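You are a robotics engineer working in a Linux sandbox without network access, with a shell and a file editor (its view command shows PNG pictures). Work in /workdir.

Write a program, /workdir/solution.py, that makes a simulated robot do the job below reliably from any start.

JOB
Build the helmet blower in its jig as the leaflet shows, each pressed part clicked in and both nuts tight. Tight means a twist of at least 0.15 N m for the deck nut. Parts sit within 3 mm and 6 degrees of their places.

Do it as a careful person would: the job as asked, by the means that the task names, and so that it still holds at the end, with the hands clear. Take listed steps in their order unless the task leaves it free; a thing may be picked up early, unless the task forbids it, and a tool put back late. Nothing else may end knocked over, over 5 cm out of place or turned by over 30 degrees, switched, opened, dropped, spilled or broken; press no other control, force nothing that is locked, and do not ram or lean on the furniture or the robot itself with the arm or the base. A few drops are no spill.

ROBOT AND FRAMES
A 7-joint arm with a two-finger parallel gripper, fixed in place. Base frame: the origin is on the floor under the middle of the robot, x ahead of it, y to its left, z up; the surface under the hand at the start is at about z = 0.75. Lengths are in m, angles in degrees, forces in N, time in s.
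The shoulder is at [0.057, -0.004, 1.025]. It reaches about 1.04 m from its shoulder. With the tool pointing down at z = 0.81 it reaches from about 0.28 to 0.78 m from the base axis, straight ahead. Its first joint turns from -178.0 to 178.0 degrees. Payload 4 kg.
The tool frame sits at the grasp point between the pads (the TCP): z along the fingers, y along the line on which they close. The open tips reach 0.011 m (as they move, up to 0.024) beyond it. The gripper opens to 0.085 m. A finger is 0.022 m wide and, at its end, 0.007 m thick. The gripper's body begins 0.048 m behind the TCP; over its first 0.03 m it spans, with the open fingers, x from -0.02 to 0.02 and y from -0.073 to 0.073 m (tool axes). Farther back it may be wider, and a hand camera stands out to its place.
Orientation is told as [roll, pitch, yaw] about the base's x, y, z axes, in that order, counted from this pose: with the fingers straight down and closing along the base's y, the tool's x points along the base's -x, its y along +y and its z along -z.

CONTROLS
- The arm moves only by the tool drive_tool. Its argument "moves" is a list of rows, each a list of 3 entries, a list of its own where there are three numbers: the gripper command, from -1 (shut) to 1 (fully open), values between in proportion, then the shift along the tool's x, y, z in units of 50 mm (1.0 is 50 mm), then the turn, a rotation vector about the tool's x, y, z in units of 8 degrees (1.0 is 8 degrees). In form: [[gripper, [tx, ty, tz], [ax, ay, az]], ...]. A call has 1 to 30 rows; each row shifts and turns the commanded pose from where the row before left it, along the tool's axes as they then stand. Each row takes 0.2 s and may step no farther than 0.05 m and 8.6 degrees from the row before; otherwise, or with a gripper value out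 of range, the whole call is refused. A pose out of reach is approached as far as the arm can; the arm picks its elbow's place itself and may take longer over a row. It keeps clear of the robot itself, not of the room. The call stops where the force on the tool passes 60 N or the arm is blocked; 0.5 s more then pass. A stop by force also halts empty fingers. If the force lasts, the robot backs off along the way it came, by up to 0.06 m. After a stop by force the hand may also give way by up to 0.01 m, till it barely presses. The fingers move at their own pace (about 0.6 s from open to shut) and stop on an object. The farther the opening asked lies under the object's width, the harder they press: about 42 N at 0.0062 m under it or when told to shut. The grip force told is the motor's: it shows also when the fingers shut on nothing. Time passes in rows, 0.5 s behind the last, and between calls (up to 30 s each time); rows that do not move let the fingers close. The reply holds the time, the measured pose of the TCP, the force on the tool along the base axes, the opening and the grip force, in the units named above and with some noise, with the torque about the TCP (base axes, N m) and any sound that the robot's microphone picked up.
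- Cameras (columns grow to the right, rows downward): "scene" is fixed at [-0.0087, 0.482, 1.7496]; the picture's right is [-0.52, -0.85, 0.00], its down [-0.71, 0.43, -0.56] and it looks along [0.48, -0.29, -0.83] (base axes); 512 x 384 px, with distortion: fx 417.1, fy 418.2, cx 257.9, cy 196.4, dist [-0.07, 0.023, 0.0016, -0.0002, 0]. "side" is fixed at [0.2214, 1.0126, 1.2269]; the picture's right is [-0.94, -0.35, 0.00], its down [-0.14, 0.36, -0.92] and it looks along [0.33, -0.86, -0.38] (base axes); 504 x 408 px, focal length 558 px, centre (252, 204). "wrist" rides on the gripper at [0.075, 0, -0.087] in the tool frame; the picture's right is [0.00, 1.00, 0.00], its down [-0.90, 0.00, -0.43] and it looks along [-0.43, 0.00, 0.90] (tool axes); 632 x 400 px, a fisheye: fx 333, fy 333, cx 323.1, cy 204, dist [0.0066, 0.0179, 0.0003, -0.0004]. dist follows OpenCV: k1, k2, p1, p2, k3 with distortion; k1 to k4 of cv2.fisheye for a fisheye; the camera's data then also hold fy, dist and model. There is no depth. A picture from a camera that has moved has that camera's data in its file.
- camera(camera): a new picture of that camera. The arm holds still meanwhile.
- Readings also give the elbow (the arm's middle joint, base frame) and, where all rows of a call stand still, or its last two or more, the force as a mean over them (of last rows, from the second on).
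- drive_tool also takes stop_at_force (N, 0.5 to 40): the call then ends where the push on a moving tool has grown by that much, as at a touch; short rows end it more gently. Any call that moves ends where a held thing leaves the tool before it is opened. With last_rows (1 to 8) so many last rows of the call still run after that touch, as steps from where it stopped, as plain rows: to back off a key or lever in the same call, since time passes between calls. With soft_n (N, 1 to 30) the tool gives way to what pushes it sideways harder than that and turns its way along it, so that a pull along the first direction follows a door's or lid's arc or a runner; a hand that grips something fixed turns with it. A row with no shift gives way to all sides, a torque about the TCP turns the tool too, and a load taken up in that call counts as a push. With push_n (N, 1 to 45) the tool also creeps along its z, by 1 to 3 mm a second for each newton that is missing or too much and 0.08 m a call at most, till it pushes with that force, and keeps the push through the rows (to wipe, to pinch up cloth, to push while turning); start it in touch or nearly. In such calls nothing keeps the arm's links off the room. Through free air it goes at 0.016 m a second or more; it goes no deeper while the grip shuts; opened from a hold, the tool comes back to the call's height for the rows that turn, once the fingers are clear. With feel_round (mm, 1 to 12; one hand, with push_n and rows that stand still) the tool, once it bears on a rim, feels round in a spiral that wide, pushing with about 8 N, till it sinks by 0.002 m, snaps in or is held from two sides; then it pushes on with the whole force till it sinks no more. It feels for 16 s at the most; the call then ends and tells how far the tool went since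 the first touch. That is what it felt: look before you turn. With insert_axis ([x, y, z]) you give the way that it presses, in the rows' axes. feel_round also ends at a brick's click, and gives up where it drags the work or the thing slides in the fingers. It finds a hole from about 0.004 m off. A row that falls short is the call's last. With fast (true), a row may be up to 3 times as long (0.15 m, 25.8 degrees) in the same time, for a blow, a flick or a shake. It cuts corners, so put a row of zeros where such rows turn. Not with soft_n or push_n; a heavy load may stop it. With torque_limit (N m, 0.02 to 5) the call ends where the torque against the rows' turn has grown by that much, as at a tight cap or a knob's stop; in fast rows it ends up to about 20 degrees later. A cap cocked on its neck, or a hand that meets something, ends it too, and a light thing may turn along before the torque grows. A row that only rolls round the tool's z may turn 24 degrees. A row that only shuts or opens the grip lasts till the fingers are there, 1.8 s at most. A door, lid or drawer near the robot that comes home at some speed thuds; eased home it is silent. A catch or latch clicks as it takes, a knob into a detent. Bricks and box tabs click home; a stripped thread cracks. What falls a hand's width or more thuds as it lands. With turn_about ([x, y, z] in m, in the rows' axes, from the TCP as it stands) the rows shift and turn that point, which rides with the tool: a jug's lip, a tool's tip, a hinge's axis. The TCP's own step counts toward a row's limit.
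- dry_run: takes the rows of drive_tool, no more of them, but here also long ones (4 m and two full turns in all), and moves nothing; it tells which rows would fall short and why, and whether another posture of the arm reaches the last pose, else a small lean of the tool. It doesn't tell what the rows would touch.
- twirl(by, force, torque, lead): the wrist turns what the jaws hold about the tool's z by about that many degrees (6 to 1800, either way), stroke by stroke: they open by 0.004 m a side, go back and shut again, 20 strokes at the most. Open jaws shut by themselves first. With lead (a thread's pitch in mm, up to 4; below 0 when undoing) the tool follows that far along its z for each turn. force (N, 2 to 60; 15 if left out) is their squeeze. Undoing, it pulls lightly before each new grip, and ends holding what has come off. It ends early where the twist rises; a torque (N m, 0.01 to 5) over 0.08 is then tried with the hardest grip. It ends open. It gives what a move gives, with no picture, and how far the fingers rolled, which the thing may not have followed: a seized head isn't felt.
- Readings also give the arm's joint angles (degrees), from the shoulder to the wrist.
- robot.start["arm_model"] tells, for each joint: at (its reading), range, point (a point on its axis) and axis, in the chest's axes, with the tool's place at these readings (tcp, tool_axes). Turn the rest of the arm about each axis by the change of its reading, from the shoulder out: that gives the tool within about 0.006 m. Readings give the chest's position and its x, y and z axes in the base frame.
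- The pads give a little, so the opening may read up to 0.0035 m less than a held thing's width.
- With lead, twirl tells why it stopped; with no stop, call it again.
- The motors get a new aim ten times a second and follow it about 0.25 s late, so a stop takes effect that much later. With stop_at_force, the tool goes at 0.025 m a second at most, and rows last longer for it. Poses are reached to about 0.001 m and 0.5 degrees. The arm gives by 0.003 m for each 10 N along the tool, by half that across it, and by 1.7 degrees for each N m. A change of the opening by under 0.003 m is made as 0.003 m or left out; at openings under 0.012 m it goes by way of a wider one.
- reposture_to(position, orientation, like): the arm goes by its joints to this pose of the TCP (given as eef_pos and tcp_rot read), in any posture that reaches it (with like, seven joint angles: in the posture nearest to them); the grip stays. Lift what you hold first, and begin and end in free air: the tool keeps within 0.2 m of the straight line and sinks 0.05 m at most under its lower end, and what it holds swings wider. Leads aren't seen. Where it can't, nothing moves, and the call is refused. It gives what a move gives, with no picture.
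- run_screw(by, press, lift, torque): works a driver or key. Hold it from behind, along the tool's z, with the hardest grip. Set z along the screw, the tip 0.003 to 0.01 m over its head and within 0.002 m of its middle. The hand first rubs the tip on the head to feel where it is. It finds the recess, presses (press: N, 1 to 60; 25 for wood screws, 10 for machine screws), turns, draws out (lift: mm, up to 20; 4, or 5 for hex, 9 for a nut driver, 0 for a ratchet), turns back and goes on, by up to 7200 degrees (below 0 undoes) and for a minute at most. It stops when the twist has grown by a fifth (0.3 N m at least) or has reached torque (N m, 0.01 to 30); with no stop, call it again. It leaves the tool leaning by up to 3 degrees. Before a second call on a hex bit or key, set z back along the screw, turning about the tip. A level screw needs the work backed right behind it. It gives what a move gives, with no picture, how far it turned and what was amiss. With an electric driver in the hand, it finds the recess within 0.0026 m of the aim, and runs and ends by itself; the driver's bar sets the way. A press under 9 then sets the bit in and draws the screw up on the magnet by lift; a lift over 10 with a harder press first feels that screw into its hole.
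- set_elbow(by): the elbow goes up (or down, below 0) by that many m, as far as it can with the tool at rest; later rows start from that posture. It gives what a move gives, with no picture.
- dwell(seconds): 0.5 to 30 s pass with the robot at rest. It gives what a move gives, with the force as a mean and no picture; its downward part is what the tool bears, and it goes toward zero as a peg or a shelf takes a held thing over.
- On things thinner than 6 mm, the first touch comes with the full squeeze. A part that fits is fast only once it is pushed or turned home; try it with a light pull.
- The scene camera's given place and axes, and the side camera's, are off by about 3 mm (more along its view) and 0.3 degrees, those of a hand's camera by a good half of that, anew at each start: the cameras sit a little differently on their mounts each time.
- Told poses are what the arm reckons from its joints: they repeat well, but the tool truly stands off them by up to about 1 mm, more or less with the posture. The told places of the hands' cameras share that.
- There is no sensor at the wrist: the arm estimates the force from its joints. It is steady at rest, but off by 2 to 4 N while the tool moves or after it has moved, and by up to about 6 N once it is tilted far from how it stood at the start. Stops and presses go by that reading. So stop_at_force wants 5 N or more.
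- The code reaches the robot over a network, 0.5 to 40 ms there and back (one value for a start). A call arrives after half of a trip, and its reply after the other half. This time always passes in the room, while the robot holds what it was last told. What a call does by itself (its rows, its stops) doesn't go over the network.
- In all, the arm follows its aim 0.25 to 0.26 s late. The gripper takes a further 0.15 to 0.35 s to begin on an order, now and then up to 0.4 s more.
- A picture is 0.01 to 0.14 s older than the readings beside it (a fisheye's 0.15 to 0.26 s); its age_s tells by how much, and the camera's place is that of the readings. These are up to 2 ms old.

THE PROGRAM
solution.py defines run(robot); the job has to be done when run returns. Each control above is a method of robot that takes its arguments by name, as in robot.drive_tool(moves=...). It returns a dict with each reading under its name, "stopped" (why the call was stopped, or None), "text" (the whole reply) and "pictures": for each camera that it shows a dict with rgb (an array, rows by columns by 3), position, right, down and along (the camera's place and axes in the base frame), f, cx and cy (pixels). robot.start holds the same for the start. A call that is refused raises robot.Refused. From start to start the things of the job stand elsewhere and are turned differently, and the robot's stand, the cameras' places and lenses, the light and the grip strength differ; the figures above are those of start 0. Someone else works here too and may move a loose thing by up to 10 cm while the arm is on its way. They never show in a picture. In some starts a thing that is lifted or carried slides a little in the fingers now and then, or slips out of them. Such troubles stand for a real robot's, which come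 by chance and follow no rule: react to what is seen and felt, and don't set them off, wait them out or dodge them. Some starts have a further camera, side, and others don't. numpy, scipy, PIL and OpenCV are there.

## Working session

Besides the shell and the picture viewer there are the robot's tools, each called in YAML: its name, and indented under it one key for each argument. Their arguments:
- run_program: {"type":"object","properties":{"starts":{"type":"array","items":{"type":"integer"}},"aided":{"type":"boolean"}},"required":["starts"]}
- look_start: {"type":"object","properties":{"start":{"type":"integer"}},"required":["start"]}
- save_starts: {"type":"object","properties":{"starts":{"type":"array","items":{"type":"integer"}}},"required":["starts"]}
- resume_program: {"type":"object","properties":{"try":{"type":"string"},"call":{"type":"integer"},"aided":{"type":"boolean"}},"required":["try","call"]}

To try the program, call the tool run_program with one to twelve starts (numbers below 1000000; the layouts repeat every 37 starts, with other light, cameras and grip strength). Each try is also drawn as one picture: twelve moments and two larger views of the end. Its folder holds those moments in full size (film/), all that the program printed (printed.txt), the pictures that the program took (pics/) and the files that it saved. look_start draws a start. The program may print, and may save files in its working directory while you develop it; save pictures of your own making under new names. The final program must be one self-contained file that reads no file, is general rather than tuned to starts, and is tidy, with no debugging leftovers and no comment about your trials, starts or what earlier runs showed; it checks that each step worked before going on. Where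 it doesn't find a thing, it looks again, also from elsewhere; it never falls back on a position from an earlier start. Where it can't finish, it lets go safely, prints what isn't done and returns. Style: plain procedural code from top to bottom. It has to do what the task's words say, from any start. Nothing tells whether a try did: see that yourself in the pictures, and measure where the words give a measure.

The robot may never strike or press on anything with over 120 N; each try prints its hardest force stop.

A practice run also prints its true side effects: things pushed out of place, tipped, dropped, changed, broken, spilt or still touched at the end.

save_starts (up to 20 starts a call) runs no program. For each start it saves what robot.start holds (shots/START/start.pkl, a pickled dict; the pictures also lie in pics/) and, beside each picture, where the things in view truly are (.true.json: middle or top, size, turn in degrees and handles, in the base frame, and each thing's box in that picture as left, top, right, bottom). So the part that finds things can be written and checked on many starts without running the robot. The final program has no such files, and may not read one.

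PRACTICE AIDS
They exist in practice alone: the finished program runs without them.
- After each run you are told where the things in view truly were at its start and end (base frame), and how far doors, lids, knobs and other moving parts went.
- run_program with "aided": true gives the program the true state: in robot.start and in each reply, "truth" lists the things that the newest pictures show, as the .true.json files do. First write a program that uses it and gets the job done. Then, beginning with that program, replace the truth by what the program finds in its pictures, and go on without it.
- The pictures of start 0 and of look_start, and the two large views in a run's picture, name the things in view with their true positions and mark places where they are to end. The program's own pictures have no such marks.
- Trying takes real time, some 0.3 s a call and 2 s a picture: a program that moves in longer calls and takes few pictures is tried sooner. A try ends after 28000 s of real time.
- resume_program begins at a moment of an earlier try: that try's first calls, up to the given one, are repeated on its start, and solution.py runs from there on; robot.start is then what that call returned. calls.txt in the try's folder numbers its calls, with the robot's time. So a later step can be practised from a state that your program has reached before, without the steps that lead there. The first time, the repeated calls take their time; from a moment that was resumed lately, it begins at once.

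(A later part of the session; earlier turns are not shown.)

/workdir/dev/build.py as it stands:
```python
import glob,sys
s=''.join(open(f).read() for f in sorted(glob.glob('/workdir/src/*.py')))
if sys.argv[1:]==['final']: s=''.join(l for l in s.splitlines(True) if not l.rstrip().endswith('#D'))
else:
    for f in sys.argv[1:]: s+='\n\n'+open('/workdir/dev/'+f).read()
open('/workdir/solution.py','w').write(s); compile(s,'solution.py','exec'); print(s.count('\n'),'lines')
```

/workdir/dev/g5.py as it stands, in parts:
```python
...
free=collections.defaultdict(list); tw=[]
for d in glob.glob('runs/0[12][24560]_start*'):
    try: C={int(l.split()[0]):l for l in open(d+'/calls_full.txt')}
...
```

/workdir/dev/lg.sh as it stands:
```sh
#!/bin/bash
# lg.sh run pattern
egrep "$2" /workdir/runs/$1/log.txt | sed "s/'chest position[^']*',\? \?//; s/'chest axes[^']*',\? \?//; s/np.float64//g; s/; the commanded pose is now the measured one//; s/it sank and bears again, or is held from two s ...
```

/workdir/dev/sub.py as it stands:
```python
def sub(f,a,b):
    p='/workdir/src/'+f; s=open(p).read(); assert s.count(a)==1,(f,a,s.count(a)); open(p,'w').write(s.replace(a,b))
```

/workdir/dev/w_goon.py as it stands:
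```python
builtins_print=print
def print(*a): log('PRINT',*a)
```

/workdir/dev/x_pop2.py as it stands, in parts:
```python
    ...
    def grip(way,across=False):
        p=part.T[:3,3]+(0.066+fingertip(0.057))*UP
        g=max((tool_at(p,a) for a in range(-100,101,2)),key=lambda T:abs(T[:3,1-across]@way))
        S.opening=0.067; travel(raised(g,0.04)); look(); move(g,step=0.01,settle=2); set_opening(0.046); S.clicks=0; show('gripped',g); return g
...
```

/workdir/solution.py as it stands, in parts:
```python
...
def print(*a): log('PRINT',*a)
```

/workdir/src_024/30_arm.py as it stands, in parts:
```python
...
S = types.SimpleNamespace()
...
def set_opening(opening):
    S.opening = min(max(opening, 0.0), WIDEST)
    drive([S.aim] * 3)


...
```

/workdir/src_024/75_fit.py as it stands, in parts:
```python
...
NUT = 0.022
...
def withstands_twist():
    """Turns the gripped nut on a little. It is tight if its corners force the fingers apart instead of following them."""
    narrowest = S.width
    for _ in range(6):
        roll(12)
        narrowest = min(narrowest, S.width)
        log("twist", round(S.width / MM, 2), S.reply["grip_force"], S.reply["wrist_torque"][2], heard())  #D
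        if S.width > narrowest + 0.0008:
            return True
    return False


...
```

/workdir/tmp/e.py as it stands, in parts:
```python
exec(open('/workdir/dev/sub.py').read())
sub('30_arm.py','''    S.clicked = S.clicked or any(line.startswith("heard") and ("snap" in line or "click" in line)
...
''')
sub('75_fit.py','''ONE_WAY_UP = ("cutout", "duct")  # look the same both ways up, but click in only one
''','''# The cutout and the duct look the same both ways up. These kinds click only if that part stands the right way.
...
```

```bash
cd /workdir && python3 - <<'E'
exec(open('dev/sub.py').read())
sub('75_fit.py','''    """Turns the gripped nut on a little. It is tight if its corners force the fingers apart instead of following them."""
    narrowest = S.width
''','''    """Turns the gripped nut on a little. It is tight if its corners force the fingers apart instead of following them:
    that takes about 0.012 N m for each newton of the grip."""
    if S.reply["grip_force"] < 25:
        set_opening(NUT - 0.010)
    narrowest = S.width
''')
E
grep -h "shut 10" runs/024*/log.txt runs/022*/log.txt | awk '{print $6,$7}' | sort -k2 -n | awk '{printf "%s/%s ",$1,$2}'
```

```text
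22.0/15.9 22.0/16.0 20.9/16.5 21.3/16.8 20.3/17.1 20.4/17.1 21.6/17.3 21.6/17.4 22.1/17.4 20.8/17.5 21.3/17.5 22.1/17.5 21.3/17.6 21.5/17.6 21.8/17.6 22.0/17.7 20.3/17.8 20.9/17.8 20.8/18.0 21.1/18.0 21.6/18.0 22.1/18.1 21.3/18.8 21.1/18.9 21.3/19.0 20.3/19.1 21.1/19.1 20.3/19.6 21.6/19.6 22.0/19.6 21.6/19.7 21.3/20.1 21.1/20.3 21.1/20.3 20.7/21.1 22.0/21.3 21.1/21.6 20.6/21.7 20.6/22.2 21.6/22.2 21.6/23.5 22.1/25.1 21.2/25.5 21.2/25.7 21.1/27.3 22.0/31.9 
```

```bash
cd /workdir && python3 dev/build.py w_fmt.py w_log.py w_goon.py && cp -r src src_025
```

```text
2237 lines
```

run_program:
  starts: [230,231,234,235,241,244,248,252,253,254,255,256]
  aided: true

```text
start 230: the program ran to its end; ended at 1234 s after 689 calls; force stops 0; side effects: none; picture: runs/025_start230/film.png
truly, at the start (base frame, m): air filter middle [0.422, -0.514, 0.78], turned -135.0 degrees; air filter middle [0.39, -0.546, 0.78], turned -135.0 degrees; blower deck middle [0.64, -0.24, 0.785], turned -135.0 degrees; heater ring middle [0.348, -0.588, 0.771], turned -135.0 degrees; fan motor middle [0.359, -0.457, 0.777], turned -135.0 degrees; fan middle [0.307, -0.513, 0.767], turned -135.0 degrees; thermal cutout middle [0.256, -0.56, 0.77], turned -135.0 degrees; timer middle [0.179, -0.417, 0.76], turned 6.0 degrees; deck nut middle [0.691, -0.118, 0.762], turned -135.0 degrees; deck nut middle [0.622, -0.124, 0.756], turned 43.0 degrees; air duct middle [0.291, -0.645, 0.801], turned -135.0 degrees; nozzle guard middle [0.231, -0.705, 0.774], turned -135.0 degrees; timer wheel middle [0.182, -0.668, 0.763], turned -32.0 degrees; liner prop middle [0.732, -0.159, 0.798], turned -135.0 degrees; liner prop middle [0.767, -0.194, 0.798], turned -135.0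 degrees; liner prop middle [0.771, -0.12, 0.798], turned -135.0 degrees
truly, at the end (base frame, m): air filter middle [0.439, -0.441, 0.784], turned -135.0 degrees; air filter middle [0.54, -0.341, 0.784], turned 45.0 degrees; blower deck middle [0.49, -0.39, 0.803], turned -135.0 degrees; heater ring middle [0.49, -0.389, 0.833], turned -90.0 degrees; fan motor middle [0.49, -0.391, 0.781], turned -148.0 degrees; fan middle [0.489, -0.391, 0.802], turned -123.0 degrees; thermal cutout middle [0.48, -0.339, 0.774], turned -135.0 degrees; timer middle [0.437, -0.381, 0.794], turned 44.0 degrees; deck nut middle [0.527, -0.354, 0.824], turned -149.0 degrees; deck nut middle [0.453, -0.428, 0.824], turned -30.0 degrees; air duct middle [0.49, -0.39, 0.863], turned -105.0 degrees; nozzle guard middle [0.49, -0.39, 0.918], turned -105.0 degrees; timer wheel middle [0.437, -0.381, 0.826], turned 13.0 degrees; liner prop middle [0.474, -0.472, 0.861], turned -165.0 degrees; liner prop middle [0.407, -0.406, 0.861], turned -166.0 degrees; liner prop middle [0.573, -0.373, 0.861], turned -151.0 degrees

start 231: the program ran to its end; ended at 1190 s after 644 calls; force stops 0; side effects: none; picture: runs/025_start231/film.png
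truly, at the start (base frame, m): air filter middle [0.316, -0.549, 0.78], turned -135.0 degrees; air filter middle [0.284, -0.581, 0.78], turned -135.0 degrees; blower deck middle [0.534, -0.275, 0.785], turned -135.0 degrees; heater ring middle [0.25, -0.637, 0.771], turned 126.0 degrees; fan motor middle [0.253, -0.493, 0.777], turned -135.0 degrees; fan middle [0.201, -0.548, 0.767], turned -135.0 degrees; thermal cutout middle [0.15, -0.595, 0.77], turned -135.0 degrees; timer middle [0.126, -0.57, 0.767], turned -1.0 degrees; deck nut middle [0.426, -0.162, 0.756], turned 99.0 degrees; deck nut middle [0.641, -0.081, 0.762], turned 63.0 degrees; air duct middle [0.185, -0.68, 0.801], turned -135.0 degrees; nozzle guard middle [0.096, -0.734, 0.774], turned -35.0 degrees; timer wheel middle [0.069, -0.641, 0.763], turned 130.0 degrees; liner prop middle [0.626, -0.194, 0.798], turned -135.0 degrees; liner prop middle [0.661, -0.23, 0.798], turned -135.0 degrees; liner prop middle [0.665, -0.155, 0.798], turned -135.0 degrees
truly, at the end (base frame, m): air filter middle [0.332, -0.476, 0.784], turned -135.0 degrees; air filter middle [0.433, -0.376, 0.784], turned -135.0 degrees; blower deck middle [0.383, -0.425, 0.803], turned -135.0 degrees; heater ring middle [0.382, -0.425, 0.833], turned 170.0 degrees; fan motor middle [0.383, -0.426, 0.781], turned -135.0 degrees; fan middle [0.383, -0.426, 0.802], turned -118.0 degrees; thermal cutout middle [0.373, -0.374, 0.774], turned -135.0 degrees; timer middle [0.331, -0.416, 0.794], turned 45.0 degrees; deck nut middle [0.346, -0.463, 0.824], turned 16.0 degrees; deck nut middle [0.42, -0.389, 0.824], turned -35.0 degrees; air duct middle [0.383, -0.425, 0.863], turned -119.0 degrees; nozzle guard middle [0.383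, -0.425, 0.918], turned 16.0 degrees; timer wheel middle [0.331, -0.416, 0.826], turned 175.0 degrees; liner prop middle [0.366, -0.507, 0.861], turned 179.0 degrees; liner prop middle [0.3, -0.441, 0.861], turned 180.0 degrees; liner prop middle [0.466, -0.409, 0.861], turned -166.0 degrees

start 234: the program ran to its end; ended at 1292 s after 736 calls; force stops 0; side effects: none; picture: runs/025_start234/film.png
truly, at the start (base frame, m): air filter middle [0.351, -0.585, 0.78], turned -135.0 degrees; air filter middle [0.32, -0.617, 0.78], turned -135.0 degrees; blower deck middle [0.549, -0.314, 0.785], turned 58.0 degrees; heater ring middle [0.277, -0.659, 0.771], turned -135.0 degrees; fan motor middle [0.273, -0.516, 0.771], turned -43.0 degrees; fan middle [0.236, -0.584, 0.767], turned -135.0 degrees; thermal cutout middle [0.185, -0.631, 0.77], turned -135.0 degrees; timer middle [0.146, -0.67, 0.79], turned -135.0 degrees; deck nut middle [0.635, -0.202, 0.762], turned 118.0 degrees; deck nut middle [0.696, -0.124, 0.762], turned 19.0 degrees; air duct middle [0.221, -0.716, 0.801], turned -135.0 degrees; nozzle guard middle [0.128, -0.812, 0.772], turned 35.0 degrees; timer wheel middle [0.165, -0.749, 0.763], turned -4.0 degrees; liner prop middle [0.661, -0.23, 0.798], turned -135.0 degrees; liner prop middle [0.697, -0.265, 0.798], turned -135.0 degrees; liner prop middle [0.7, -0.191, 0.798], turned -135.0 degrees
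truly, at the end (base frame, m): air filter middle [0.369, -0.512, 0.784], turned -135.0 degrees; air filter middle [0.47, -0.412, 0.784], turned -135.0 degrees; blower deck middle [0.42, -0.461, 0.803], turned -136.0 degrees; heater ring middle [0.421, -0.461, 0.833], turned -14.0 degrees; fan motor middle [0.419, -0.461, 0.781], turned 74.0 degrees; fan middle [0.419, -0.462, 0.802], turned -105.0 degrees; thermal cutout middle [0.41, -0.409, 0.774], turned -135.0 degrees; timer middle [0.367, -0.451, 0.794], turned -136.0 degrees; deck nut middle [0.382, -0.498, 0.824], turned 51.0 degrees; deck nut middle [0.456, -0.425, 0.824], turned -60.0 degrees; air duct middle [0.42, -0.461, 0.863], turned -127.0 degrees; nozzle guard middle [0.42, -0.461, 0.918], turned 91.0 degrees; timer wheel middle [0.367, -0.451, 0.826], turned -35.0 degrees; liner prop middle [0.403, -0.543, 0.861], turned 180.0 degrees; liner prop middle [0.337, -0.476, 0.861], turned 179.0 degrees; liner prop middle [0.503, -0.445, 0.861], turned -166.0 degrees

start 235: the program ran to its end; ended at 1256 s after 700 calls; force stops 0; side effects: none; picture: runs/025_start235/film.png
truly, at the start (base frame, m): air filter middle [0.316, -0.549, 0.78], turned -135.0 degrees; air filter middle [0.284, -0.581, 0.78], turned -135.0 degrees; blower deck middle [0.472, -0.225, 0.785], turned 7.0 degrees; heater ring middle [0.242, -0.624, 0.771], turned -135.0 degrees; fan motor middle [0.253, -0.493, 0.777], turned -135.0 degrees; fan middle [0.201, -0.548, 0.767], turned -135.0 degrees; thermal cutout middle [0.16, -0.574, 0.763], turned -50.0 degrees; timer middle [0.071, -0.605, 0.763], turned 128.0 degrees; deck nut middle [0.574, -0.099, 0.756], turned -55.0 degrees; deck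 nut middle [0.647, -0.077, 0.762], turned 126.0 degrees; air duct middle [0.185, -0.68, 0.801], turned -135.0 degrees; nozzle guard middle [0.088, -0.76, 0.773], turned -129.0 degrees; timer wheel middle [0.097, -0.671, 0.763], turned 6.0 degrees; liner prop middle [0.626, -0.194, 0.798], turned -135.0 degrees; liner prop middle [0.661, -0.23, 0.798], turned -135.0 degrees; liner prop middle [0.665, -0.155, 0.798], turned -135.0 degrees
truly, at the end (base frame, m): air filter middle [0.333, -0.477, 0.784], turned -135.0 degrees; air filter middle [0.434, -0.376, 0.784], turned -135.0 degrees; blower deck middle [0.384, -0.425, 0.803], turned -135.0 degrees; heater ring middle [0.383, -0.426, 0.833], turned -105.0 degrees; fan motor middle [0.384, -0.426, 0.781], turned -135.0 degrees; fan middle [0.383, -0.427, 0.802], turned -120.0 degrees; thermal cutout middle [0.374, -0.374, 0.774], turned 45.0 degrees; timer middle [0.331, -0.416, 0.794], turned -136.0 degrees; deck nut middle [0.347, -0.463, 0.824], turned -108.0 degrees; deck nut middle [0.42, -0.389, 0.824], turned 41.0 degrees; air duct middle [0.384, -0.425, 0.863], turned -120.0 degrees; nozzle guard middle [0.384, -0.425, 0.918], turned -74.0 degrees; timer wheel middle [0.331, -0.416, 0.826], turned 21.0 degrees; liner prop middle [0.367, -0.508, 0.861], turned 179.0 degrees; liner prop middle [0.301, -0.441, 0.861], turned 179.0 degrees; liner prop middle [0.467, -0.41, 0.861], turned -166.0 degrees

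start 241: the program ran to its end; ended at 1413 s after 767 calls; force stops 0; side effects: none; picture: runs/025_start241/film.png
truly, at the start (base frame, m): air filter middle [0.352, -0.585, 0.78], turned -135.0 degrees; air filter middle [0.32, -0.617, 0.78], turned -135.0 degrees; blower deck middle [0.483, -0.285, 0.785], turned -44.0 degrees; heater ring middle [0.277, -0.659, 0.771], turned -135.0 degrees; fan motor middle [0.489, -0.574, 0.765], turned 120.0 degrees; fan middle [0.237, -0.584, 0.767], turned -135.0 degrees; thermal cutout middle [0.141, -0.643, 0.763], turned 129.0 degrees; timer middle [0.167, -0.694, 0.766], turned 97.0 degrees; deck nut middle [0.617, -0.262, 0.762], turned -44.0 degrees; deck nut middle [0.631, -0.132, 0.762], turned -108.0 degrees; air duct middle [0.221, -0.716, 0.801], turned -135.0 degrees; nozzle guard middle [0.104, -0.789, 0.772], turned -59.0 degrees; timer wheel middle [0.059, -0.738, 0.76], turned 171.0 degrees; liner prop middle [0.661, -0.23, 0.798], turned -135.0 degrees; liner prop middle [0.697, -0.265, 0.798], turned -135.0 degrees; liner prop middle [0.7, -0.191, 0.798], turned -135.0 degrees
truly, at the end (base frame, m): air filter middle [0.368, -0.512, 0.784], turned -135.0 degrees; air filter middle [0.468, -0.412, 0.784], turned -135.0 degrees; blower deck middle [0.419, -0.461, 0.803], turned -135.0 degrees; heater ring middle [0.419, -0.46, 0.833], turned -90.0 degrees; fan motor middle [0.419, -0.462, 0.781], turned -133.0 degrees; fan middle [0.419, -0.462, 0.802], turned -104.0 degrees; thermal cutout middle [0.409, -0.41, 0.774], turned 45.0 degrees; timer middle [0.366, -0.452, 0.794], turned -135.0 degrees; deck nut middle [0.455, -0.425, 0.824], turned -129.0 degrees; deck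 nut middle [0.382, -0.499, 0.824], turned 145.0 degrees; air duct middle [0.419, -0.461, 0.863], turned -105.0 degrees; nozzle guard middle [0.419, -0.461, 0.918], turned 15.0 degrees; timer wheel middle [0.366, -0.452, 0.826], turned -101.0 degrees; liner prop middle [0.402, -0.543, 0.861], turned -180.0 degrees; liner prop middle [0.336, -0.477, 0.861], turned -165.0 degrees; liner prop middle [0.502, -0.445, 0.861], turned -166.0 degrees

start 244: the program ran to its end; ended at 1243 s after 694 calls; force stops 0; side effects: none; picture: runs/025_start244/film.png
truly, at the start (base frame, m): air filter middle [0.387, -0.479, 0.78], turned -135.0 degrees; air filter middle [0.355, -0.51, 0.78], turned -135.0 degrees; blower deck middle [0.569, -0.196, 0.785], turned -72.0 degrees; heater ring middle [0.313, -0.553, 0.771], turned -135.0 degrees; fan motor middle [0.547, -0.451, 0.765], turned -110.0 degrees; fan middle [0.322, -0.419, 0.767], turned -23.0 degrees; thermal cutout middle [0.227, -0.536, 0.763], turned -78.0 degrees; timer middle [0.159, -0.56, 0.766], turned 8.0 degrees; deck nut middle [0.656, -0.018, 0.756], turned 58.0 degrees; deck nut middle [0.718, -0.048, 0.762], turned 129.0 degrees; air duct middle [0.256, -0.609, 0.801], turned -135.0 degrees; nozzle guard middle [0.183, -0.648, 0.774], turned -59.0 degrees; timer wheel middle [0.204, -0.579, 0.763], turned 16.0 degrees; liner prop middle [0.697, -0.124, 0.798], turned -135.0 degrees; liner prop middle [0.732, -0.159, 0.798], turned -135.0 degrees; liner prop middle [0.735, -0.085, 0.798], turned -135.0 degrees
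truly, at the end (base frame, m): air filter middle [0.404, -0.405, 0.784], turned -135.0 degrees; air filter middle [0.505, -0.305, 0.784], turned 45.0 degrees; blower deck middle [0.454, -0.354, 0.803], turned -136.0 degrees; heater ring middle [0.454, -0.355, 0.833], turned -90.0 degrees; fan motor middle [0.454, -0.355, 0.781], turned -78.0 degrees; fan middle [0.455, -0.355, 0.802], turned -12.0 degrees; thermal cutout middle [0.444, -0.303, 0.774], turned 45.0 degrees; timer middle [0.402, -0.345, 0.794], turned 45.0 degrees; deck nut middle [0.417, -0.392, 0.824], turned 4.0 degrees; deck nut middle [0.491, -0.318, 0.824], turned 142.0 degrees; air duct middle [0.454, -0.354, 0.863], turned -111.0 degrees; nozzle guard middle [0.454, -0.354, 0.918], turned -29.0 degrees; timer wheel middle [0.402, -0.345, 0.826], turned 32.0 degrees; liner prop middle [0.437, -0.437, 0.861], turned -166.0 degrees; liner prop middle [0.371, -0.37, 0.861], turned -166.0 degrees; liner prop middle [0.537, -0.339, 0.861], turned -165.0 degrees

start 248: the program ran to its end; ended at 1280 s after 720 calls; force stops 0; side effects: none; picture: runs/025_start248/film.png
truly, at the start (base frame, m): air filter middle [0.524, -0.484, 0.774], turned 135.0 degrees; air filter middle [0.355, -0.581, 0.78], turned -135.0 degrees; blower deck middle [0.583, -0.265, 0.785], turned 38.0 degrees; heater ring middle [0.313, -0.624, 0.771], turned -135.0 degrees; fan motor middle [0.344, -0.489, 0.771], turned -121.0 degrees; fan middle [0.248, -0.534, 0.767], turned -44.0 degrees; thermal cutout middle [0.283, -0.582, 0.763], turned 24.0 degrees; timer middle [0.147, -0.595, 0.763], turned 168.0 degrees; deck nut middle [0.658, -0.14, 0.762], turned 139.0 degrees; deck nut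 middle [0.729, -0.08, 0.762], turned -21.0 degrees; air duct middle [0.256, -0.68, 0.801], turned -135.0 degrees; nozzle guard middle [0.196, -0.74, 0.774], turned -135.0 degrees; timer wheel middle [0.115, -0.667, 0.763], turned -82.0 degrees; liner prop middle [0.697, -0.194, 0.798], turned -135.0 degrees; liner prop middle [0.732, -0.23, 0.798], turned -135.0 degrees; liner prop middle [0.735, -0.155, 0.798], turned -135.0 degrees
truly, at the end (base frame, m): air filter middle [0.505, -0.376, 0.784], turned -135.0 degrees; air filter middle [0.404, -0.476, 0.784], turned -135.0 degrees; blower deck middle [0.455, -0.425, 0.803], turned -136.0 degrees; heater ring middle [0.454, -0.425, 0.833], turned -90.0 degrees; fan motor middle [0.454, -0.426, 0.781], turned 60.0 degrees; fan middle [0.455, -0.426, 0.802], turned -23.0 degrees; thermal cutout middle [0.445, -0.374, 0.774], turned 45.0 degrees; timer middle [0.402, -0.416, 0.794], turned -135.0 degrees; deck nut middle [0.417, -0.463, 0.824], turned 65.0 degrees; deck nut middle [0.491, -0.389, 0.824], turned -24.0 degrees; air duct middle [0.455, -0.425, 0.863], turned -105.0 degrees; nozzle guard middle [0.455, -0.425, 0.918], turned -105.0 degrees; timer wheel middle [0.402, -0.416, 0.826], turned -53.0 degrees; liner prop middle [0.437, -0.508, 0.861], turned 180.0 degrees; liner prop middle [0.372, -0.44, 0.861], turned 179.0 degrees; liner prop middle [0.537, -0.409, 0.861], turned -166.0 degrees

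start 252: the program ran to its end; ended at 1549 s after 823 calls; force stops 0; side effects: none; picture: runs/025_start252/film.png
truly, at the start (base frame, m): air filter middle [0.387, -0.549, 0.78], turned -135.0 degrees; air filter middle [0.355, -0.581, 0.78], turned -135.0 degrees; blower deck middle [0.569, -0.271, 0.785], turned -41.0 degrees; heater ring middle [0.313, -0.624, 0.771], turned -135.0 degrees; fan motor middle [0.578, -0.47, 0.765], turned -52.0 degrees; fan middle [0.272, -0.548, 0.767], turned -135.0 degrees; thermal cutout middle [0.216, -0.581, 0.763], turned 25.0 degrees; timer middle [0.243, -0.742, 0.766], turned -46.0 degrees; deck nut middle [0.795, -0.128, 0.759], turned 36.0 degrees; deck nut middle [0.708, -0.061, 0.762], turned -99.0 degrees; air duct middle [0.256, -0.68, 0.801], turned -135.0 degrees; nozzle guard middle [0.173, -0.703, 0.774], turned -132.0 degrees; timer wheel middle [0.096, -0.708, 0.757], turned 166.0 degrees; liner prop middle [0.697, -0.194, 0.798], turned -135.0 degrees; liner prop middle [0.732, -0.23, 0.798], turned -135.0 degrees; liner prop middle [0.735, -0.155, 0.798], turned -135.0 degrees
truly, at the end (base frame, m): air filter middle [0.404, -0.477, 0.784], turned -135.0 degrees; air filter middle [0.504, -0.376, 0.784], turned 45.0 degrees; blower deck middle [0.454, -0.425, 0.803], turned -135.0 degrees; heater ring middle [0.455, -0.426, 0.833], turned -90.0 degrees; fan motor middle [0.454, -0.426, 0.781], turned -19.0 degrees; fan middle [0.454, -0.427, 0.802], turned -105.0 degrees; thermal cutout middle [0.444, -0.374, 0.774], turned 45.0 degrees; timer middle [0.402, -0.416, 0.794], turned -135.0 degrees; deck nut middle [0.491, -0.389, 0.824], turned -112.0 degrees; deck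 nut middle [0.418, -0.463, 0.824], turned 176.0 degrees; air duct middle [0.454, -0.425, 0.863], turned -106.0 degrees; nozzle guard middle [0.454, -0.425, 0.918], turned -90.0 degrees; timer wheel middle [0.402, -0.416, 0.826], turned -104.0 degrees; liner prop middle [0.438, -0.508, 0.861], turned 179.0 degrees; liner prop middle [0.372, -0.441, 0.861], turned 177.0 degrees; liner prop middle [0.537, -0.409, 0.861], turned -165.0 degrees

start 253: the program ran to its end; ended at 1503 s after 813 calls; force stops 0; side effects: none; picture: runs/025_start253/film.png
truly, at the start (base frame, m): air filter middle [0.316, -0.549, 0.78], turned -135.0 degrees; air filter middle [0.284, -0.581, 0.78], turned -135.0 degrees; blower deck middle [0.498, -0.253, 0.785], turned 20.0 degrees; heater ring middle [0.242, -0.624, 0.771], turned -135.0 degrees; fan motor middle [0.252, -0.519, 0.771], turned 39.0 degrees; fan middle [0.201, -0.548, 0.767], turned -135.0 degrees; thermal cutout middle [0.119, -0.588, 0.763], turned 47.0 degrees; timer middle [0.083, -0.643, 0.766], turned 144.0 degrees; deck nut middle [0.707, -0.137, 0.762], turned -102.0 degrees; deck nut middle [0.657, -0.057, 0.756], turned -119.0 degrees; air duct middle [0.185, -0.68, 0.801], turned -135.0 degrees; nozzle guard middle [0.125, -0.74, 0.774], turned -135.0 degrees; timer wheel middle [0.044, -0.715, 0.761], turned -24.0 degrees; liner prop middle [0.626, -0.194, 0.798], turned -135.0 degrees; liner prop middle [0.661, -0.23, 0.798], turned -135.0 degrees; liner prop middle [0.665, -0.155, 0.798], turned -135.0 degrees
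truly, at the end (base frame, m): air filter middle [0.333, -0.476, 0.784], turned -135.0 degrees; air filter middle [0.434, -0.376, 0.784], turned 45.0 degrees; blower deck middle [0.384, -0.426, 0.803], turned -136.0 degrees; heater ring middle [0.385, -0.426, 0.833], turned -105.0 degrees; fan motor middle [0.383, -0.426, 0.781], turned -160.0 degrees; fan middle [0.383, -0.427, 0.802], turned -120.0 degrees; thermal cutout middle [0.374, -0.374, 0.774], turned 45.0 degrees; timer middle [0.331, -0.416, 0.794], turned -135.0 degrees; deck nut middle [0.42, -0.39, 0.824], turned 129.0 degrees; deck nut middle [0.347, -0.463, 0.824], turned 99.0 degrees; air duct middle [0.384, -0.426, 0.863], turned -119.0 degrees; nozzle guard middle [0.384, -0.426, 0.918], turned -105.0 degrees; timer wheel middle [0.331, -0.416, 0.826], turned 22.0 degrees; liner prop middle [0.366, -0.508, 0.861], turned 176.0 degrees; liner prop middle [0.301, -0.441, 0.861], turned 179.0 degrees; liner prop middle [0.467, -0.411, 0.861], turned -167.0 degrees

start 254: the program ran to its end; ended at 1554 s after 863 calls; force stops 0; side effects: none; picture: runs/025_start254/film.png
truly, at the start (base frame, m): air filter middle [0.491, -0.486, 0.774], turned 122.0 degrees; air filter middle [0.284, -0.581, 0.78], turned -135.0 degrees; blower deck middle [0.534, -0.275, 0.785], turned -135.0 degrees; heater ring middle [0.254, -0.636, 0.771], turned 167.0 degrees; fan motor middle [0.249, -0.488, 0.771], turned -80.0 degrees; fan middle [0.201, -0.548, 0.767], turned -135.0 degrees; thermal cutout middle [0.392, -0.555, 0.76], turned 172.0 degrees; timer middle [0.07, -0.691, 0.766], turned -148.0 degrees; deck nut middle [0.507, -0.167, 0.756], turned -116.0 degrees;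 deck nut middle [0.704, -0.137, 0.762], turned -143.0 degrees; air duct middle [0.185, -0.68, 0.801], turned -135.0 degrees; nozzle guard middle [0.11, -0.771, 0.774], turned -79.0 degrees; timer wheel middle [0.027, -0.677, 0.763], turned 169.0 degrees; liner prop middle [0.626, -0.194, 0.798], turned -135.0 degrees; liner prop middle [0.661, -0.23, 0.798], turned -135.0 degrees; liner prop middle [0.665, -0.155, 0.798], turned -135.0 degrees
truly, at the end (base frame, m): air filter middle [0.434, -0.376, 0.784], turned 45.0 degrees; air filter middle [0.333, -0.476, 0.784], turned -135.0 degrees; blower deck middle [0.384, -0.425, 0.803], turned -135.0 degrees; heater ring middle [0.384, -0.424, 0.833], turned -148.0 degrees; fan motor middle [0.384, -0.426, 0.781], turned 61.0 degrees; fan middle [0.384, -0.426, 0.802], turned -120.0 degrees; thermal cutout middle [0.374, -0.373, 0.774], turned -135.0 degrees; timer middle [0.332, -0.416, 0.794], turned -135.0 degrees; deck nut middle [0.347, -0.463, 0.824], turned 179.0 degrees; deck nut middle [0.421, -0.389, 0.824], turned 88.0 degrees; air duct middle [0.384, -0.425, 0.863], turned -123.0 degrees; nozzle guard middle [0.384, -0.425, 0.918], turned -44.0 degrees; timer wheel middle [0.332, -0.416, 0.826], turned -147.0 degrees; liner prop middle [0.367, -0.507, 0.861], turned 180.0 degrees; liner prop middle [0.301, -0.441, 0.861], turned 179.0 degrees; liner prop middle [0.467, -0.409, 0.861], turned -166.0 degrees

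start 255: the program ran to its end; ended at 1490 s after 808 calls; force stops 0; side effects: none; picture: runs/025_start255/film.png
truly, at the start (base frame, m): air filter middle [0.387, -0.479, 0.78], turned -135.0 degrees; air filter middle [0.355, -0.511, 0.78], turned -135.0 degrees; blower deck middle [0.555, -0.202, 0.785], turned 134.0 degrees; heater ring middle [0.313, -0.553, 0.771], turned -135.0 degrees; fan motor middle [0.323, -0.422, 0.777], turned -135.0 degrees; fan middle [0.272, -0.478, 0.767], turned -135.0 degrees; thermal cutout middle [0.454, -0.487, 0.761], turned 110.0 degrees; timer middle [0.058, -0.484, 0.76], turned -1.0 degrees; deck nut middle [0.771, -0.063, 0.762], turned -91.0 degrees; deck nut middle [0.721, -0.013, 0.762], turned 153.0 degrees; air duct middle [0.256, -0.61, 0.801], turned -135.0 degrees; nozzle guard middle [0.182, -0.668, 0.774], turned -129.0 degrees; timer wheel middle [0.136, -0.54, 0.757], turned 146.0 degrees; liner prop middle [0.697, -0.124, 0.798], turned -135.0 degrees; liner prop middle [0.732, -0.159, 0.798], turned -135.0 degrees; liner prop middle [0.735, -0.085, 0.798], turned -135.0 degrees
truly, at the end (base frame, m): air filter middle [0.404, -0.405, 0.784], turned -135.0 degrees; air filter middle [0.505, -0.305, 0.784], turned 45.0 degrees; blower deck middle [0.454, -0.354, 0.803], turned -135.0 degrees; heater ring middle [0.454, -0.354, 0.833], turned -90.0 degrees; fan motor middle [0.454, -0.355, 0.781], turned -91.0 degrees; fan middle [0.454, -0.356, 0.802], turned -121.0 degrees; timer middle [0.402, -0.345, 0.794], turned 45.0 degrees; deck nut middle [0.491, -0.318, 0.824], turned -122.0 degrees; deck nut middle [0.417, -0.392, 0.824], turned 72.0 degrees; air duct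 middle [0.454, -0.354, 0.863], turned -98.0 degrees; nozzle guard middle [0.454, -0.354, 0.918], turned -91.0 degrees; timer wheel middle [0.402, -0.345, 0.826], turned 147.0 degrees; liner prop middle [0.438, -0.437, 0.861], turned -168.0 degrees; liner prop middle [0.372, -0.37, 0.861], turned -165.0 degrees; liner prop middle [0.537, -0.338, 0.861], turned -165.0 degrees; liner prop middle [0.471, -0.271, 0.861], turned -123.0 degrees

start 256: the program ran to its end; ended at 1390 s after 751 calls; force stops 0; side effects: none; picture: runs/025_start256/film.png
truly, at the start (base frame, m): air filter middle [0.236, -0.625, 0.78], turned -46.0 degrees; air filter middle [0.355, -0.581, 0.78], turned -135.0 degrees; blower deck middle [0.566, -0.197, 0.785], turned 140.0 degrees; heater ring middle [0.313, -0.624, 0.771], turned -135.0 degrees; fan motor middle [0.323, -0.493, 0.777], turned -135.0 degrees; fan middle [0.272, -0.548, 0.767], turned -135.0 degrees; thermal cutout middle [0.221, -0.595, 0.77], turned -135.0 degrees; timer middle [0.083, -0.703, 0.763], turned 27.0 degrees; deck nut middle [0.619, -0.319, 0.762], turned -79.0 degrees; deck nut middle [0.588, -0.399, 0.762], turned -8.0 degrees; air duct middle [0.256, -0.68, 0.801], turned -135.0 degrees; nozzle guard middle [0.172, -0.787, 0.772], turned -127.0 degrees; timer wheel middle [0.062, -0.607, 0.757], turned 81.0 degrees; liner prop middle [0.697, -0.194, 0.798], turned -135.0 degrees; liner prop middle [0.732, -0.23, 0.798], turned -135.0 degrees; liner prop middle [0.735, -0.155, 0.798], turned -135.0 degrees
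truly, at the end (base frame, m): air filter middle [0.404, -0.477, 0.784], turned -135.0 degrees; air filter middle [0.504, -0.376, 0.784], turned 45.0 degrees; blower deck middle [0.454, -0.426, 0.803], turned -135.0 degrees; heater ring middle [0.454, -0.426, 0.833], turned -90.0 degrees; fan motor middle [0.454, -0.426, 0.781], turned -150.0 degrees; fan middle [0.454, -0.427, 0.802], turned -100.0 degrees; thermal cutout middle [0.444, -0.374, 0.774], turned -135.0 degrees; timer middle [0.402, -0.417, 0.794], turned -135.0 degrees; deck nut middle [0.417, -0.463, 0.824], turned -150.0 degrees; deck nut middle [0.491, -0.39, 0.824], turned 10.0 degrees; air duct middle [0.454, -0.426, 0.863], turned -105.0 degrees; nozzle guard middle [0.454, -0.426, 0.918], turned -89.0 degrees; timer wheel middle [0.402, -0.417, 0.826], turned 111.0 degrees; liner prop middle [0.437, -0.508, 0.861], turned -179.0 degrees; liner prop middle [0.371, -0.441, 0.861], turned 178.0 degrees; liner prop middle [0.537, -0.41, 0.861], turned -168.0 degrees
```

```bash
cd /workdir; for r in runs/025_*; do echo == $r; dev/lg.sh ${r#runs/} "JUDGED|TROUBLE|STUCK|Error|PRINT (Not|The|Stop)|MISSED" 170; done; sed -i "s/runs\/0\[12\]\[24560\]_start/runs\/025_start/" dev/g5.py; python3 dev/g5.py | tail -9;  grep -h "crack" runs/025*/calls_full.txt | wc -l; grep -c twist runs/025*/log.txt | cut -d: -f2 | xargs
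```

```text
== runs/025_start230
[689 1234s 2518r] PRINT The blower is built.
== runs/025_start231
[644 1190s 2498r] PRINT The blower is built.
== runs/025_start234
[492 863s 1833r] TROUBLE the arm did not get where it was sent stopped in row 6: the held thing left the tool
[736 1292s 2652r] PRINT The blower is built.
== runs/025_start235
[700 1256s 2469r] PRINT The blower is built.
== runs/025_start241
[767 1413s 2846r] PRINT The blower is built.
== runs/025_start244
[694 1243s 2557r] PRINT The blower is built.
== runs/025_start248
[720 1280s 2676r] PRINT The blower is built.
== runs/025_start252
[81 120s 228r] TROUBLE the arm did not get where it was sent stopped in row 1: the held thing left the tool
[823 1549s 3056r] PRINT The blower is built.
== runs/025_start253
[268 494s 860r] TROUBLE the cutout is taken to be upside down, as there was no click None
[813 1503s 2988r] PRINT The blower is built.
== runs/025_start254
[183 319s 541r] TROUBLE the arm did not get where it was sent stopped in row 6: the held thing left the tool
[294 530s 969r] TROUBLE the cutout is taken to be upside down, as there was no click None
[421 751s 1423r] TROUBLE the arm did not get where it was sent stopped in row 5: the held thing left the tool
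[863 1554s 3158r] PRINT The blower is built.
== runs/025_start255
[240 428s 750r] TROUBLE the cutout is taken to be upside down, as there was no click None
[740 1356s 2742r] TROUBLE the arm did not get where it was sent stopped in row 10: the held thing left the tool
[808 1490s 2960r] PRINT The blower is built.
== runs/025_start256
[211 403s 682r] TROUBLE the timer does not go in None
[751 1390s 2819r] PRINT The blower is built.
stroke 5 24 tq -0.034+-0.020 sd 0.10 grip 19
stroke 6 24 tq -0.019+-0.026 sd 0.13 grip 18
stroke 7 24 tq -0.010+-0.021 sd 0.10 grip 18
stroke 8 24 tq -0.007+-0.026 sd 0.13 grip 18
stroke 9 24 tq -0.038+-0.030 sd 0.15 grip 18
22 40 closing 25 tq 0.058+-0.037 w 20.7
22 40 flat 15 tq 0.199+-0.038 w 21.0
22 40 opening<1 30 tq 0.248+-0.023 w 21.5
22 40 opening>1 7 tq 0.216+-0.053 w 21.8
0
7 4 10 8 5 7 7 5 6 7 5 8
```

```bash
cd /workdir
python3 dev/build.py final && cat > dev/unused.py <<'E'
import ast,collections,re
src=open('/workdir/solution.py').read(); tree=ast.parse(src)
loads=collections.Counter(n.id for n in ast.walk(tree) if isinstance(n,ast.Name) and isinstance(n.ctx,ast.Load))
top=set()
for n in tree.body:
    if isinstance(n,(ast.FunctionDef,ast.ClassDef)): 
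        if n.name in top: print('twice',n.name)
        top.add(n.name)
    elif isinstance(n,ast.Assign): top|={m.id for t in n.targets for m in ast.walk(t) if isinstance(m,ast.Name)}
    elif isinstance(n,(ast.Import,ast.ImportFrom)): top|={a.asname or a.name for a in n.names}
print('unused top',[t for t in top if not loads[t]])
import builtins
for f in ast.walk(tree):
    if isinstance(f,ast.FunctionDef):
        st={m.id for m in ast.walk(f) if isinstance(m,ast.Name) and isinstance(m.ctx,ast.Store)}|{a.arg for g in ast.walk(f) if isinstance(g,(ast.FunctionDef,ast.Lambda)) for a in g.args.args+g.args.kwonlyargs+[x for x in (g.args.vararg,g.args.kwarg) if x]}|{g.name for g in ast.walk(f) if isinstance(g,(ast.FunctionDef,ast.ExceptHandler)) and g is not f and g.name}
        ld={m.id for m in ast.walk(f) if isinstance(m,ast.Name) and isinstance(m.ctx,ast.Load)}
        if st-ld-{'_'}: print('unused local',f.name,st-ld-{'_'})
        if f in tree.body:
            if ld-st-top-set(dir(builtins)): print('undefined',f.name,ld-st-top-set(dir(builtins)))
            if st&top: print('shadows',f.name,st&top)
at=collections.Counter((n.attr,type(n.ctx).__name__) for n in ast.walk(tree) if isinstance(n,ast.Attribute))
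print('attrs stored not loaded',[a for a,c in at if c=='Store' and not at[(a,'Load')]])
print('long lines',[i+1 for i,l in enumerate(src.split('\n')) if len(l)>130])
print(re.findall(r'\b(log|trace|debug|checkpoint|truth|open|pickle)\(',src))
E
python3 dev/unused.py; head -75 solution.py; cat src/45_search.py; sed -n 200,215p src/40_vision.py
```

```text
2152 lines
unused top ['run']
shadows lean_and_wrist {'level'}
shadows grid {'level'}
shadows level_layer {'measure'}
shadows likely_poses {'level'}
unused local tool_cost {'wrist'}
attrs stored not loaded []
long lines []
['log']
import functools
import itertools
import types

import cv2
import numpy as np
from scipy.spatial.transform import Rotation

MM = 0.001
UP = np.array([0.0, 0.0, 1.0])
BENCH_HEIGHT = 0.75


# ---------------------------------------------------------------- poses (4 x 4, base frame, m)

def pose(p=(0, 0, 0), R=None):
    T = np.eye(4)
    T[:3, 3] = p
    if R is not None:
        T[:3, :3] = R
    return T


def shift(x=0.0, y=0.0, z=0.0):
    return pose((x, y, z))


def turn(axis, degrees):
    """A turn about 'x', 'y' or 'z'."""
    T = np.eye(4)
    i, j = {"x": (1, 2), "y": (2, 0), "z": (0, 1)}[axis]
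    T[i, i] = T[j, j] = np.cos(np.radians(degrees))
    T[j, i] = np.sin(np.radians(degrees))
    T[i, j] = -T[j, i]
    return T


def twist(v):
    """The pose of a shift (m) and a rotation vector (radians)."""
    return pose(v[:3], Rotation.from_rotvec(v[3:]).as_matrix())


def untwist(T):
    return np.r_[T[:3, 3], Rotation.from_matrix(T[:3, :3]).as_rotvec()]


def inv(T):
    return pose(-T[:3, :3].T @ T[:3, 3], T[:3, :3].T)


def apply(T, points):
    return np.asarray(points) @ T[:3, :3].T + T[:3, 3]


def norm(v):
    return np.sqrt(np.sum(np.square(v), axis=-1))


def unit(v):
    return v / (norm(v)[..., None] + 1e-12)


def wrap(degrees):
    return (degrees + 180.0) % 360.0 - 180.0


def heading(v):
    return np.degrees(np.arctan2(v[1], v[0]))


def angle_between(a, b):
    return np.degrees(np.arccos(np.clip(np.dot(unit(a), unit(b)), -1, 1)))


# ---------------------------------------------------------------- shapes


# ---------------------------------------------------------------- searching for a model near a guess

def gradients(view):
    """How clearly an edge runs through each pixel (0 to 1), and the direction of its normal."""
    smooth = cv2.GaussianBlur(view["image"], (0, 0), 0.7)
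    gx, gy = cv2.Sobel(smooth, -1, 1, 0) / 8, cv2.Sobel(smooth, -1, 0, 1) / 8
    a, b = (gx * gx - gy * gy).sum(2), 2 * (gx * gy).sum(2)
    power = np.hypot(a, b)
    return power / (power + max(4.0, 8 * np.median(power))), np.arctan2(b, a) / 2


def direction_bins(along):
    return np.round(np.arctan2(along[:, 0], -along[:, 1]) / (np.pi / 8)).astype(int) % 8


def edge_maps(view):
    """How clearly an edge of each of eight directions runs through or right by each pixel."""
    if "maps" not in view:
        clear, direction = gradients(view)
        maps = [cv2.dilate(clear * np.cos(direction - k * np.pi / 8) ** 10, np.ones((3, 3))) for k in range(8)]
        view["maps"] = (255 * np.array([cv2.GaussianBlur(m.astype(np.float32), (0, 0), 0.7) for m in maps])).astype(np.uint8)
    return view["maps"]


def slide(model, T, views, shifts, blockers=(), most=90):
    """How well the model's edges meet those of the views, for each shift of the pose T."""
    total, count = np.zeros(len(shifts)), 0.0
    for view in views:
        points, tangents = visible_edges(model, apply(inv(T), view["T"][:3, 3]))
        every = max(1, len(points) // most)
        points, tangents = apply(T, points[::every]), tangents[::every] @ T[:3, :3].T
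        ok = in_sight(view, points, list(blockers))
        if not ok.any():
            continue
        pixels, slopes, along = pixel_slopes(view, points[ok], tangents[ok])
        maps = edge_maps(view)
        u, v = (np.clip(pixels[:, k, None] + slopes[..., k] @ shifts.T + 0.5, 0, maps.shape[2 - k] - 1).astype(int)
                for k in (0, 1))
        total += maps[direction_bins(along)[:, None], v, u].sum(0) / 255 / len(ok)
        count += ok.mean()
    return total / (count + 0.15)


def grid(radius, cell, height=0.0):
    """Shifts up to that far level and up to that far up and down."""
    level, upright = (np.arange(-np.ceil(far / cell), np.ceil(far / cell) + 1) * cell for far in (radius, height))
    return np.stack(np.meshgrid(level, level, upright, indexing="ij"), -1).reshape(-1, 3)


def best_match(model, guesses, views, shifts, blockers=(), most=90):
    """Slides each guessed pose about and returns the outcomes as (score, pose), best first."""
    found = []
    for T in guesses:
        scores = slide(model, T, views, shifts, blockers, most)
        found.append((scores.max(), shift(*shifts[scores.argmax()]) @ T))
    return sorted(found, key=lambda item: -item[0])
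    best = (-np.inf, None)
    for yaw in np.arange(0, 360, 1.5):
        frame = shift(*S.shoulder[:2], BENCH_HEIGHT + 0.006) @ turn("z", yaw)
        pixels = project(view, apply(inv(view["T"]) @ frame, np.dstack([u, v, 0 * u])))
        seen = np.all((pixels > 0) & (pixels < grey.shape[::-1]), axis=2)
        flat = np.where(seen, sample(grey, pixels), np.nan)
        rise_v, rise_u = (np.nan_to_num(np.clip((np.roll(flat, -1, a) - np.roll(flat, 1, a)) / 0.15, -1, 1)) for a in (0, 1))
        score = (2 * line(rise_v, (0.86, 0), 0, -0.083) - line(rise_v, (0.86, 0), 0, 0.083)
                 + 0.5 * (line(rise_u, (0, 0.15), -0.441, 0) - line(rise_u, (0, 0.15), 0.441, 0))
                 + 0.5 * (line(rise_u, (0, 0.11), 0.09, 0) - line(rise_u, (0, 0.11), -0.09, 0))
                 - line(np.abs(rise_v), (0.8, 0.08), 0, -0.16))
        score[(np.hypot(u, v) > 0.75) | (v < 0.3)] = -np.inf
        i = np.unravel_index(score.argmax(), score.shape)
        if score[i] > best[0]:
            best = (score[i], frame @ shift(u[i], v[i]))
    return best
```

```bash
cd /workdir && python3 dev/unused.py; wc -l src/*.py solution.py; cat dev/build.py; sed -n 1,60p solution.py
```

```text
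unused top ['run']
shadows lean_and_wrist {'level'}
shadows grid {'level'}
shadows level_layer {'measure'}
shadows likely_poses {'level'}
unused local tool_cost {'wrist'}
attrs stored not loaded []
long lines []
['log']
   200 src/10_geometry.py
   132 src/20_models.py
   172 src/30_arm.py
   215 src/40_vision.py
    58 src/45_search.py
   243 src/47_detect.py
   119 src/48_fallen.py
    84 src/50_travel.py
    95 src/60_survey.py
   258 src/65_plan.py
   260 src/70_handle.py
   184 src/75_fit.py
   163 src/90_job.py
  2152 solution.py
  4335 total
import glob,sys
s=''.join(open(f).read() for f in sorted(glob.glob('/workdir/src/*.py')))
if sys.argv[1:]==['final']: s=''.join(l for l in s.splitlines(True) if not l.rstrip().endswith('#D'))
else:
    for f in sys.argv[1:]: s+='\n\n'+open('/workdir/dev/'+f).read()
open('/workdir/solution.py','w').write(s); compile(s,'solution.py','exec'); print(s.count('\n'),'lines')
import functools
import itertools
import types

import cv2
import numpy as np
from scipy.spatial.transform import Rotation

MM = 0.001
UP = np.array([0.0, 0.0, 1.0])
BENCH_HEIGHT = 0.75


# ---------------------------------------------------------------- poses (4 x 4, base frame, m)

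def pose(p=(0, 0, 0), R=None):
    T = np.eye(4)
    T[:3, 3] = p
    if R is not None:
        T[:3, :3] = R
    return T


def shift(x=0.0, y=0.0, z=0.0):
    return pose((x, y, z))


def turn(axis, degrees):
    """A turn about 'x', 'y' or 'z'."""
    T = np.eye(4)
    i, j = {"x": (1, 2), "y": (2, 0), "z": (0, 1)}[axis]
    T[i, i] = T[j, j] = np.cos(np.radians(degrees))
    T[j, i] = np.sin(np.radians(degrees))
    T[i, j] = -T[j, i]
    return T


def twist(v):
    """The pose of a shift (m) and a rotation vector (radians)."""
    return pose(v[:3], Rotation.from_rotvec(v[3:]).as_matrix())


def untwist(T):
    return np.r_[T[:3, 3], Rotation.from_matrix(T[:3, :3]).as_rotvec()]


def inv(T):
    return pose(-T[:3, :3].T @ T[:3, 3], T[:3, :3].T)


def apply(T, points):
    return np.asarray(points) @ T[:3, :3].T + T[:3, 3]


def norm(v):
    return np.sqrt(np.sum(np.square(v), axis=-1))


def unit(v):
    return v / (norm(v)[..., None] + 1e-12)
```

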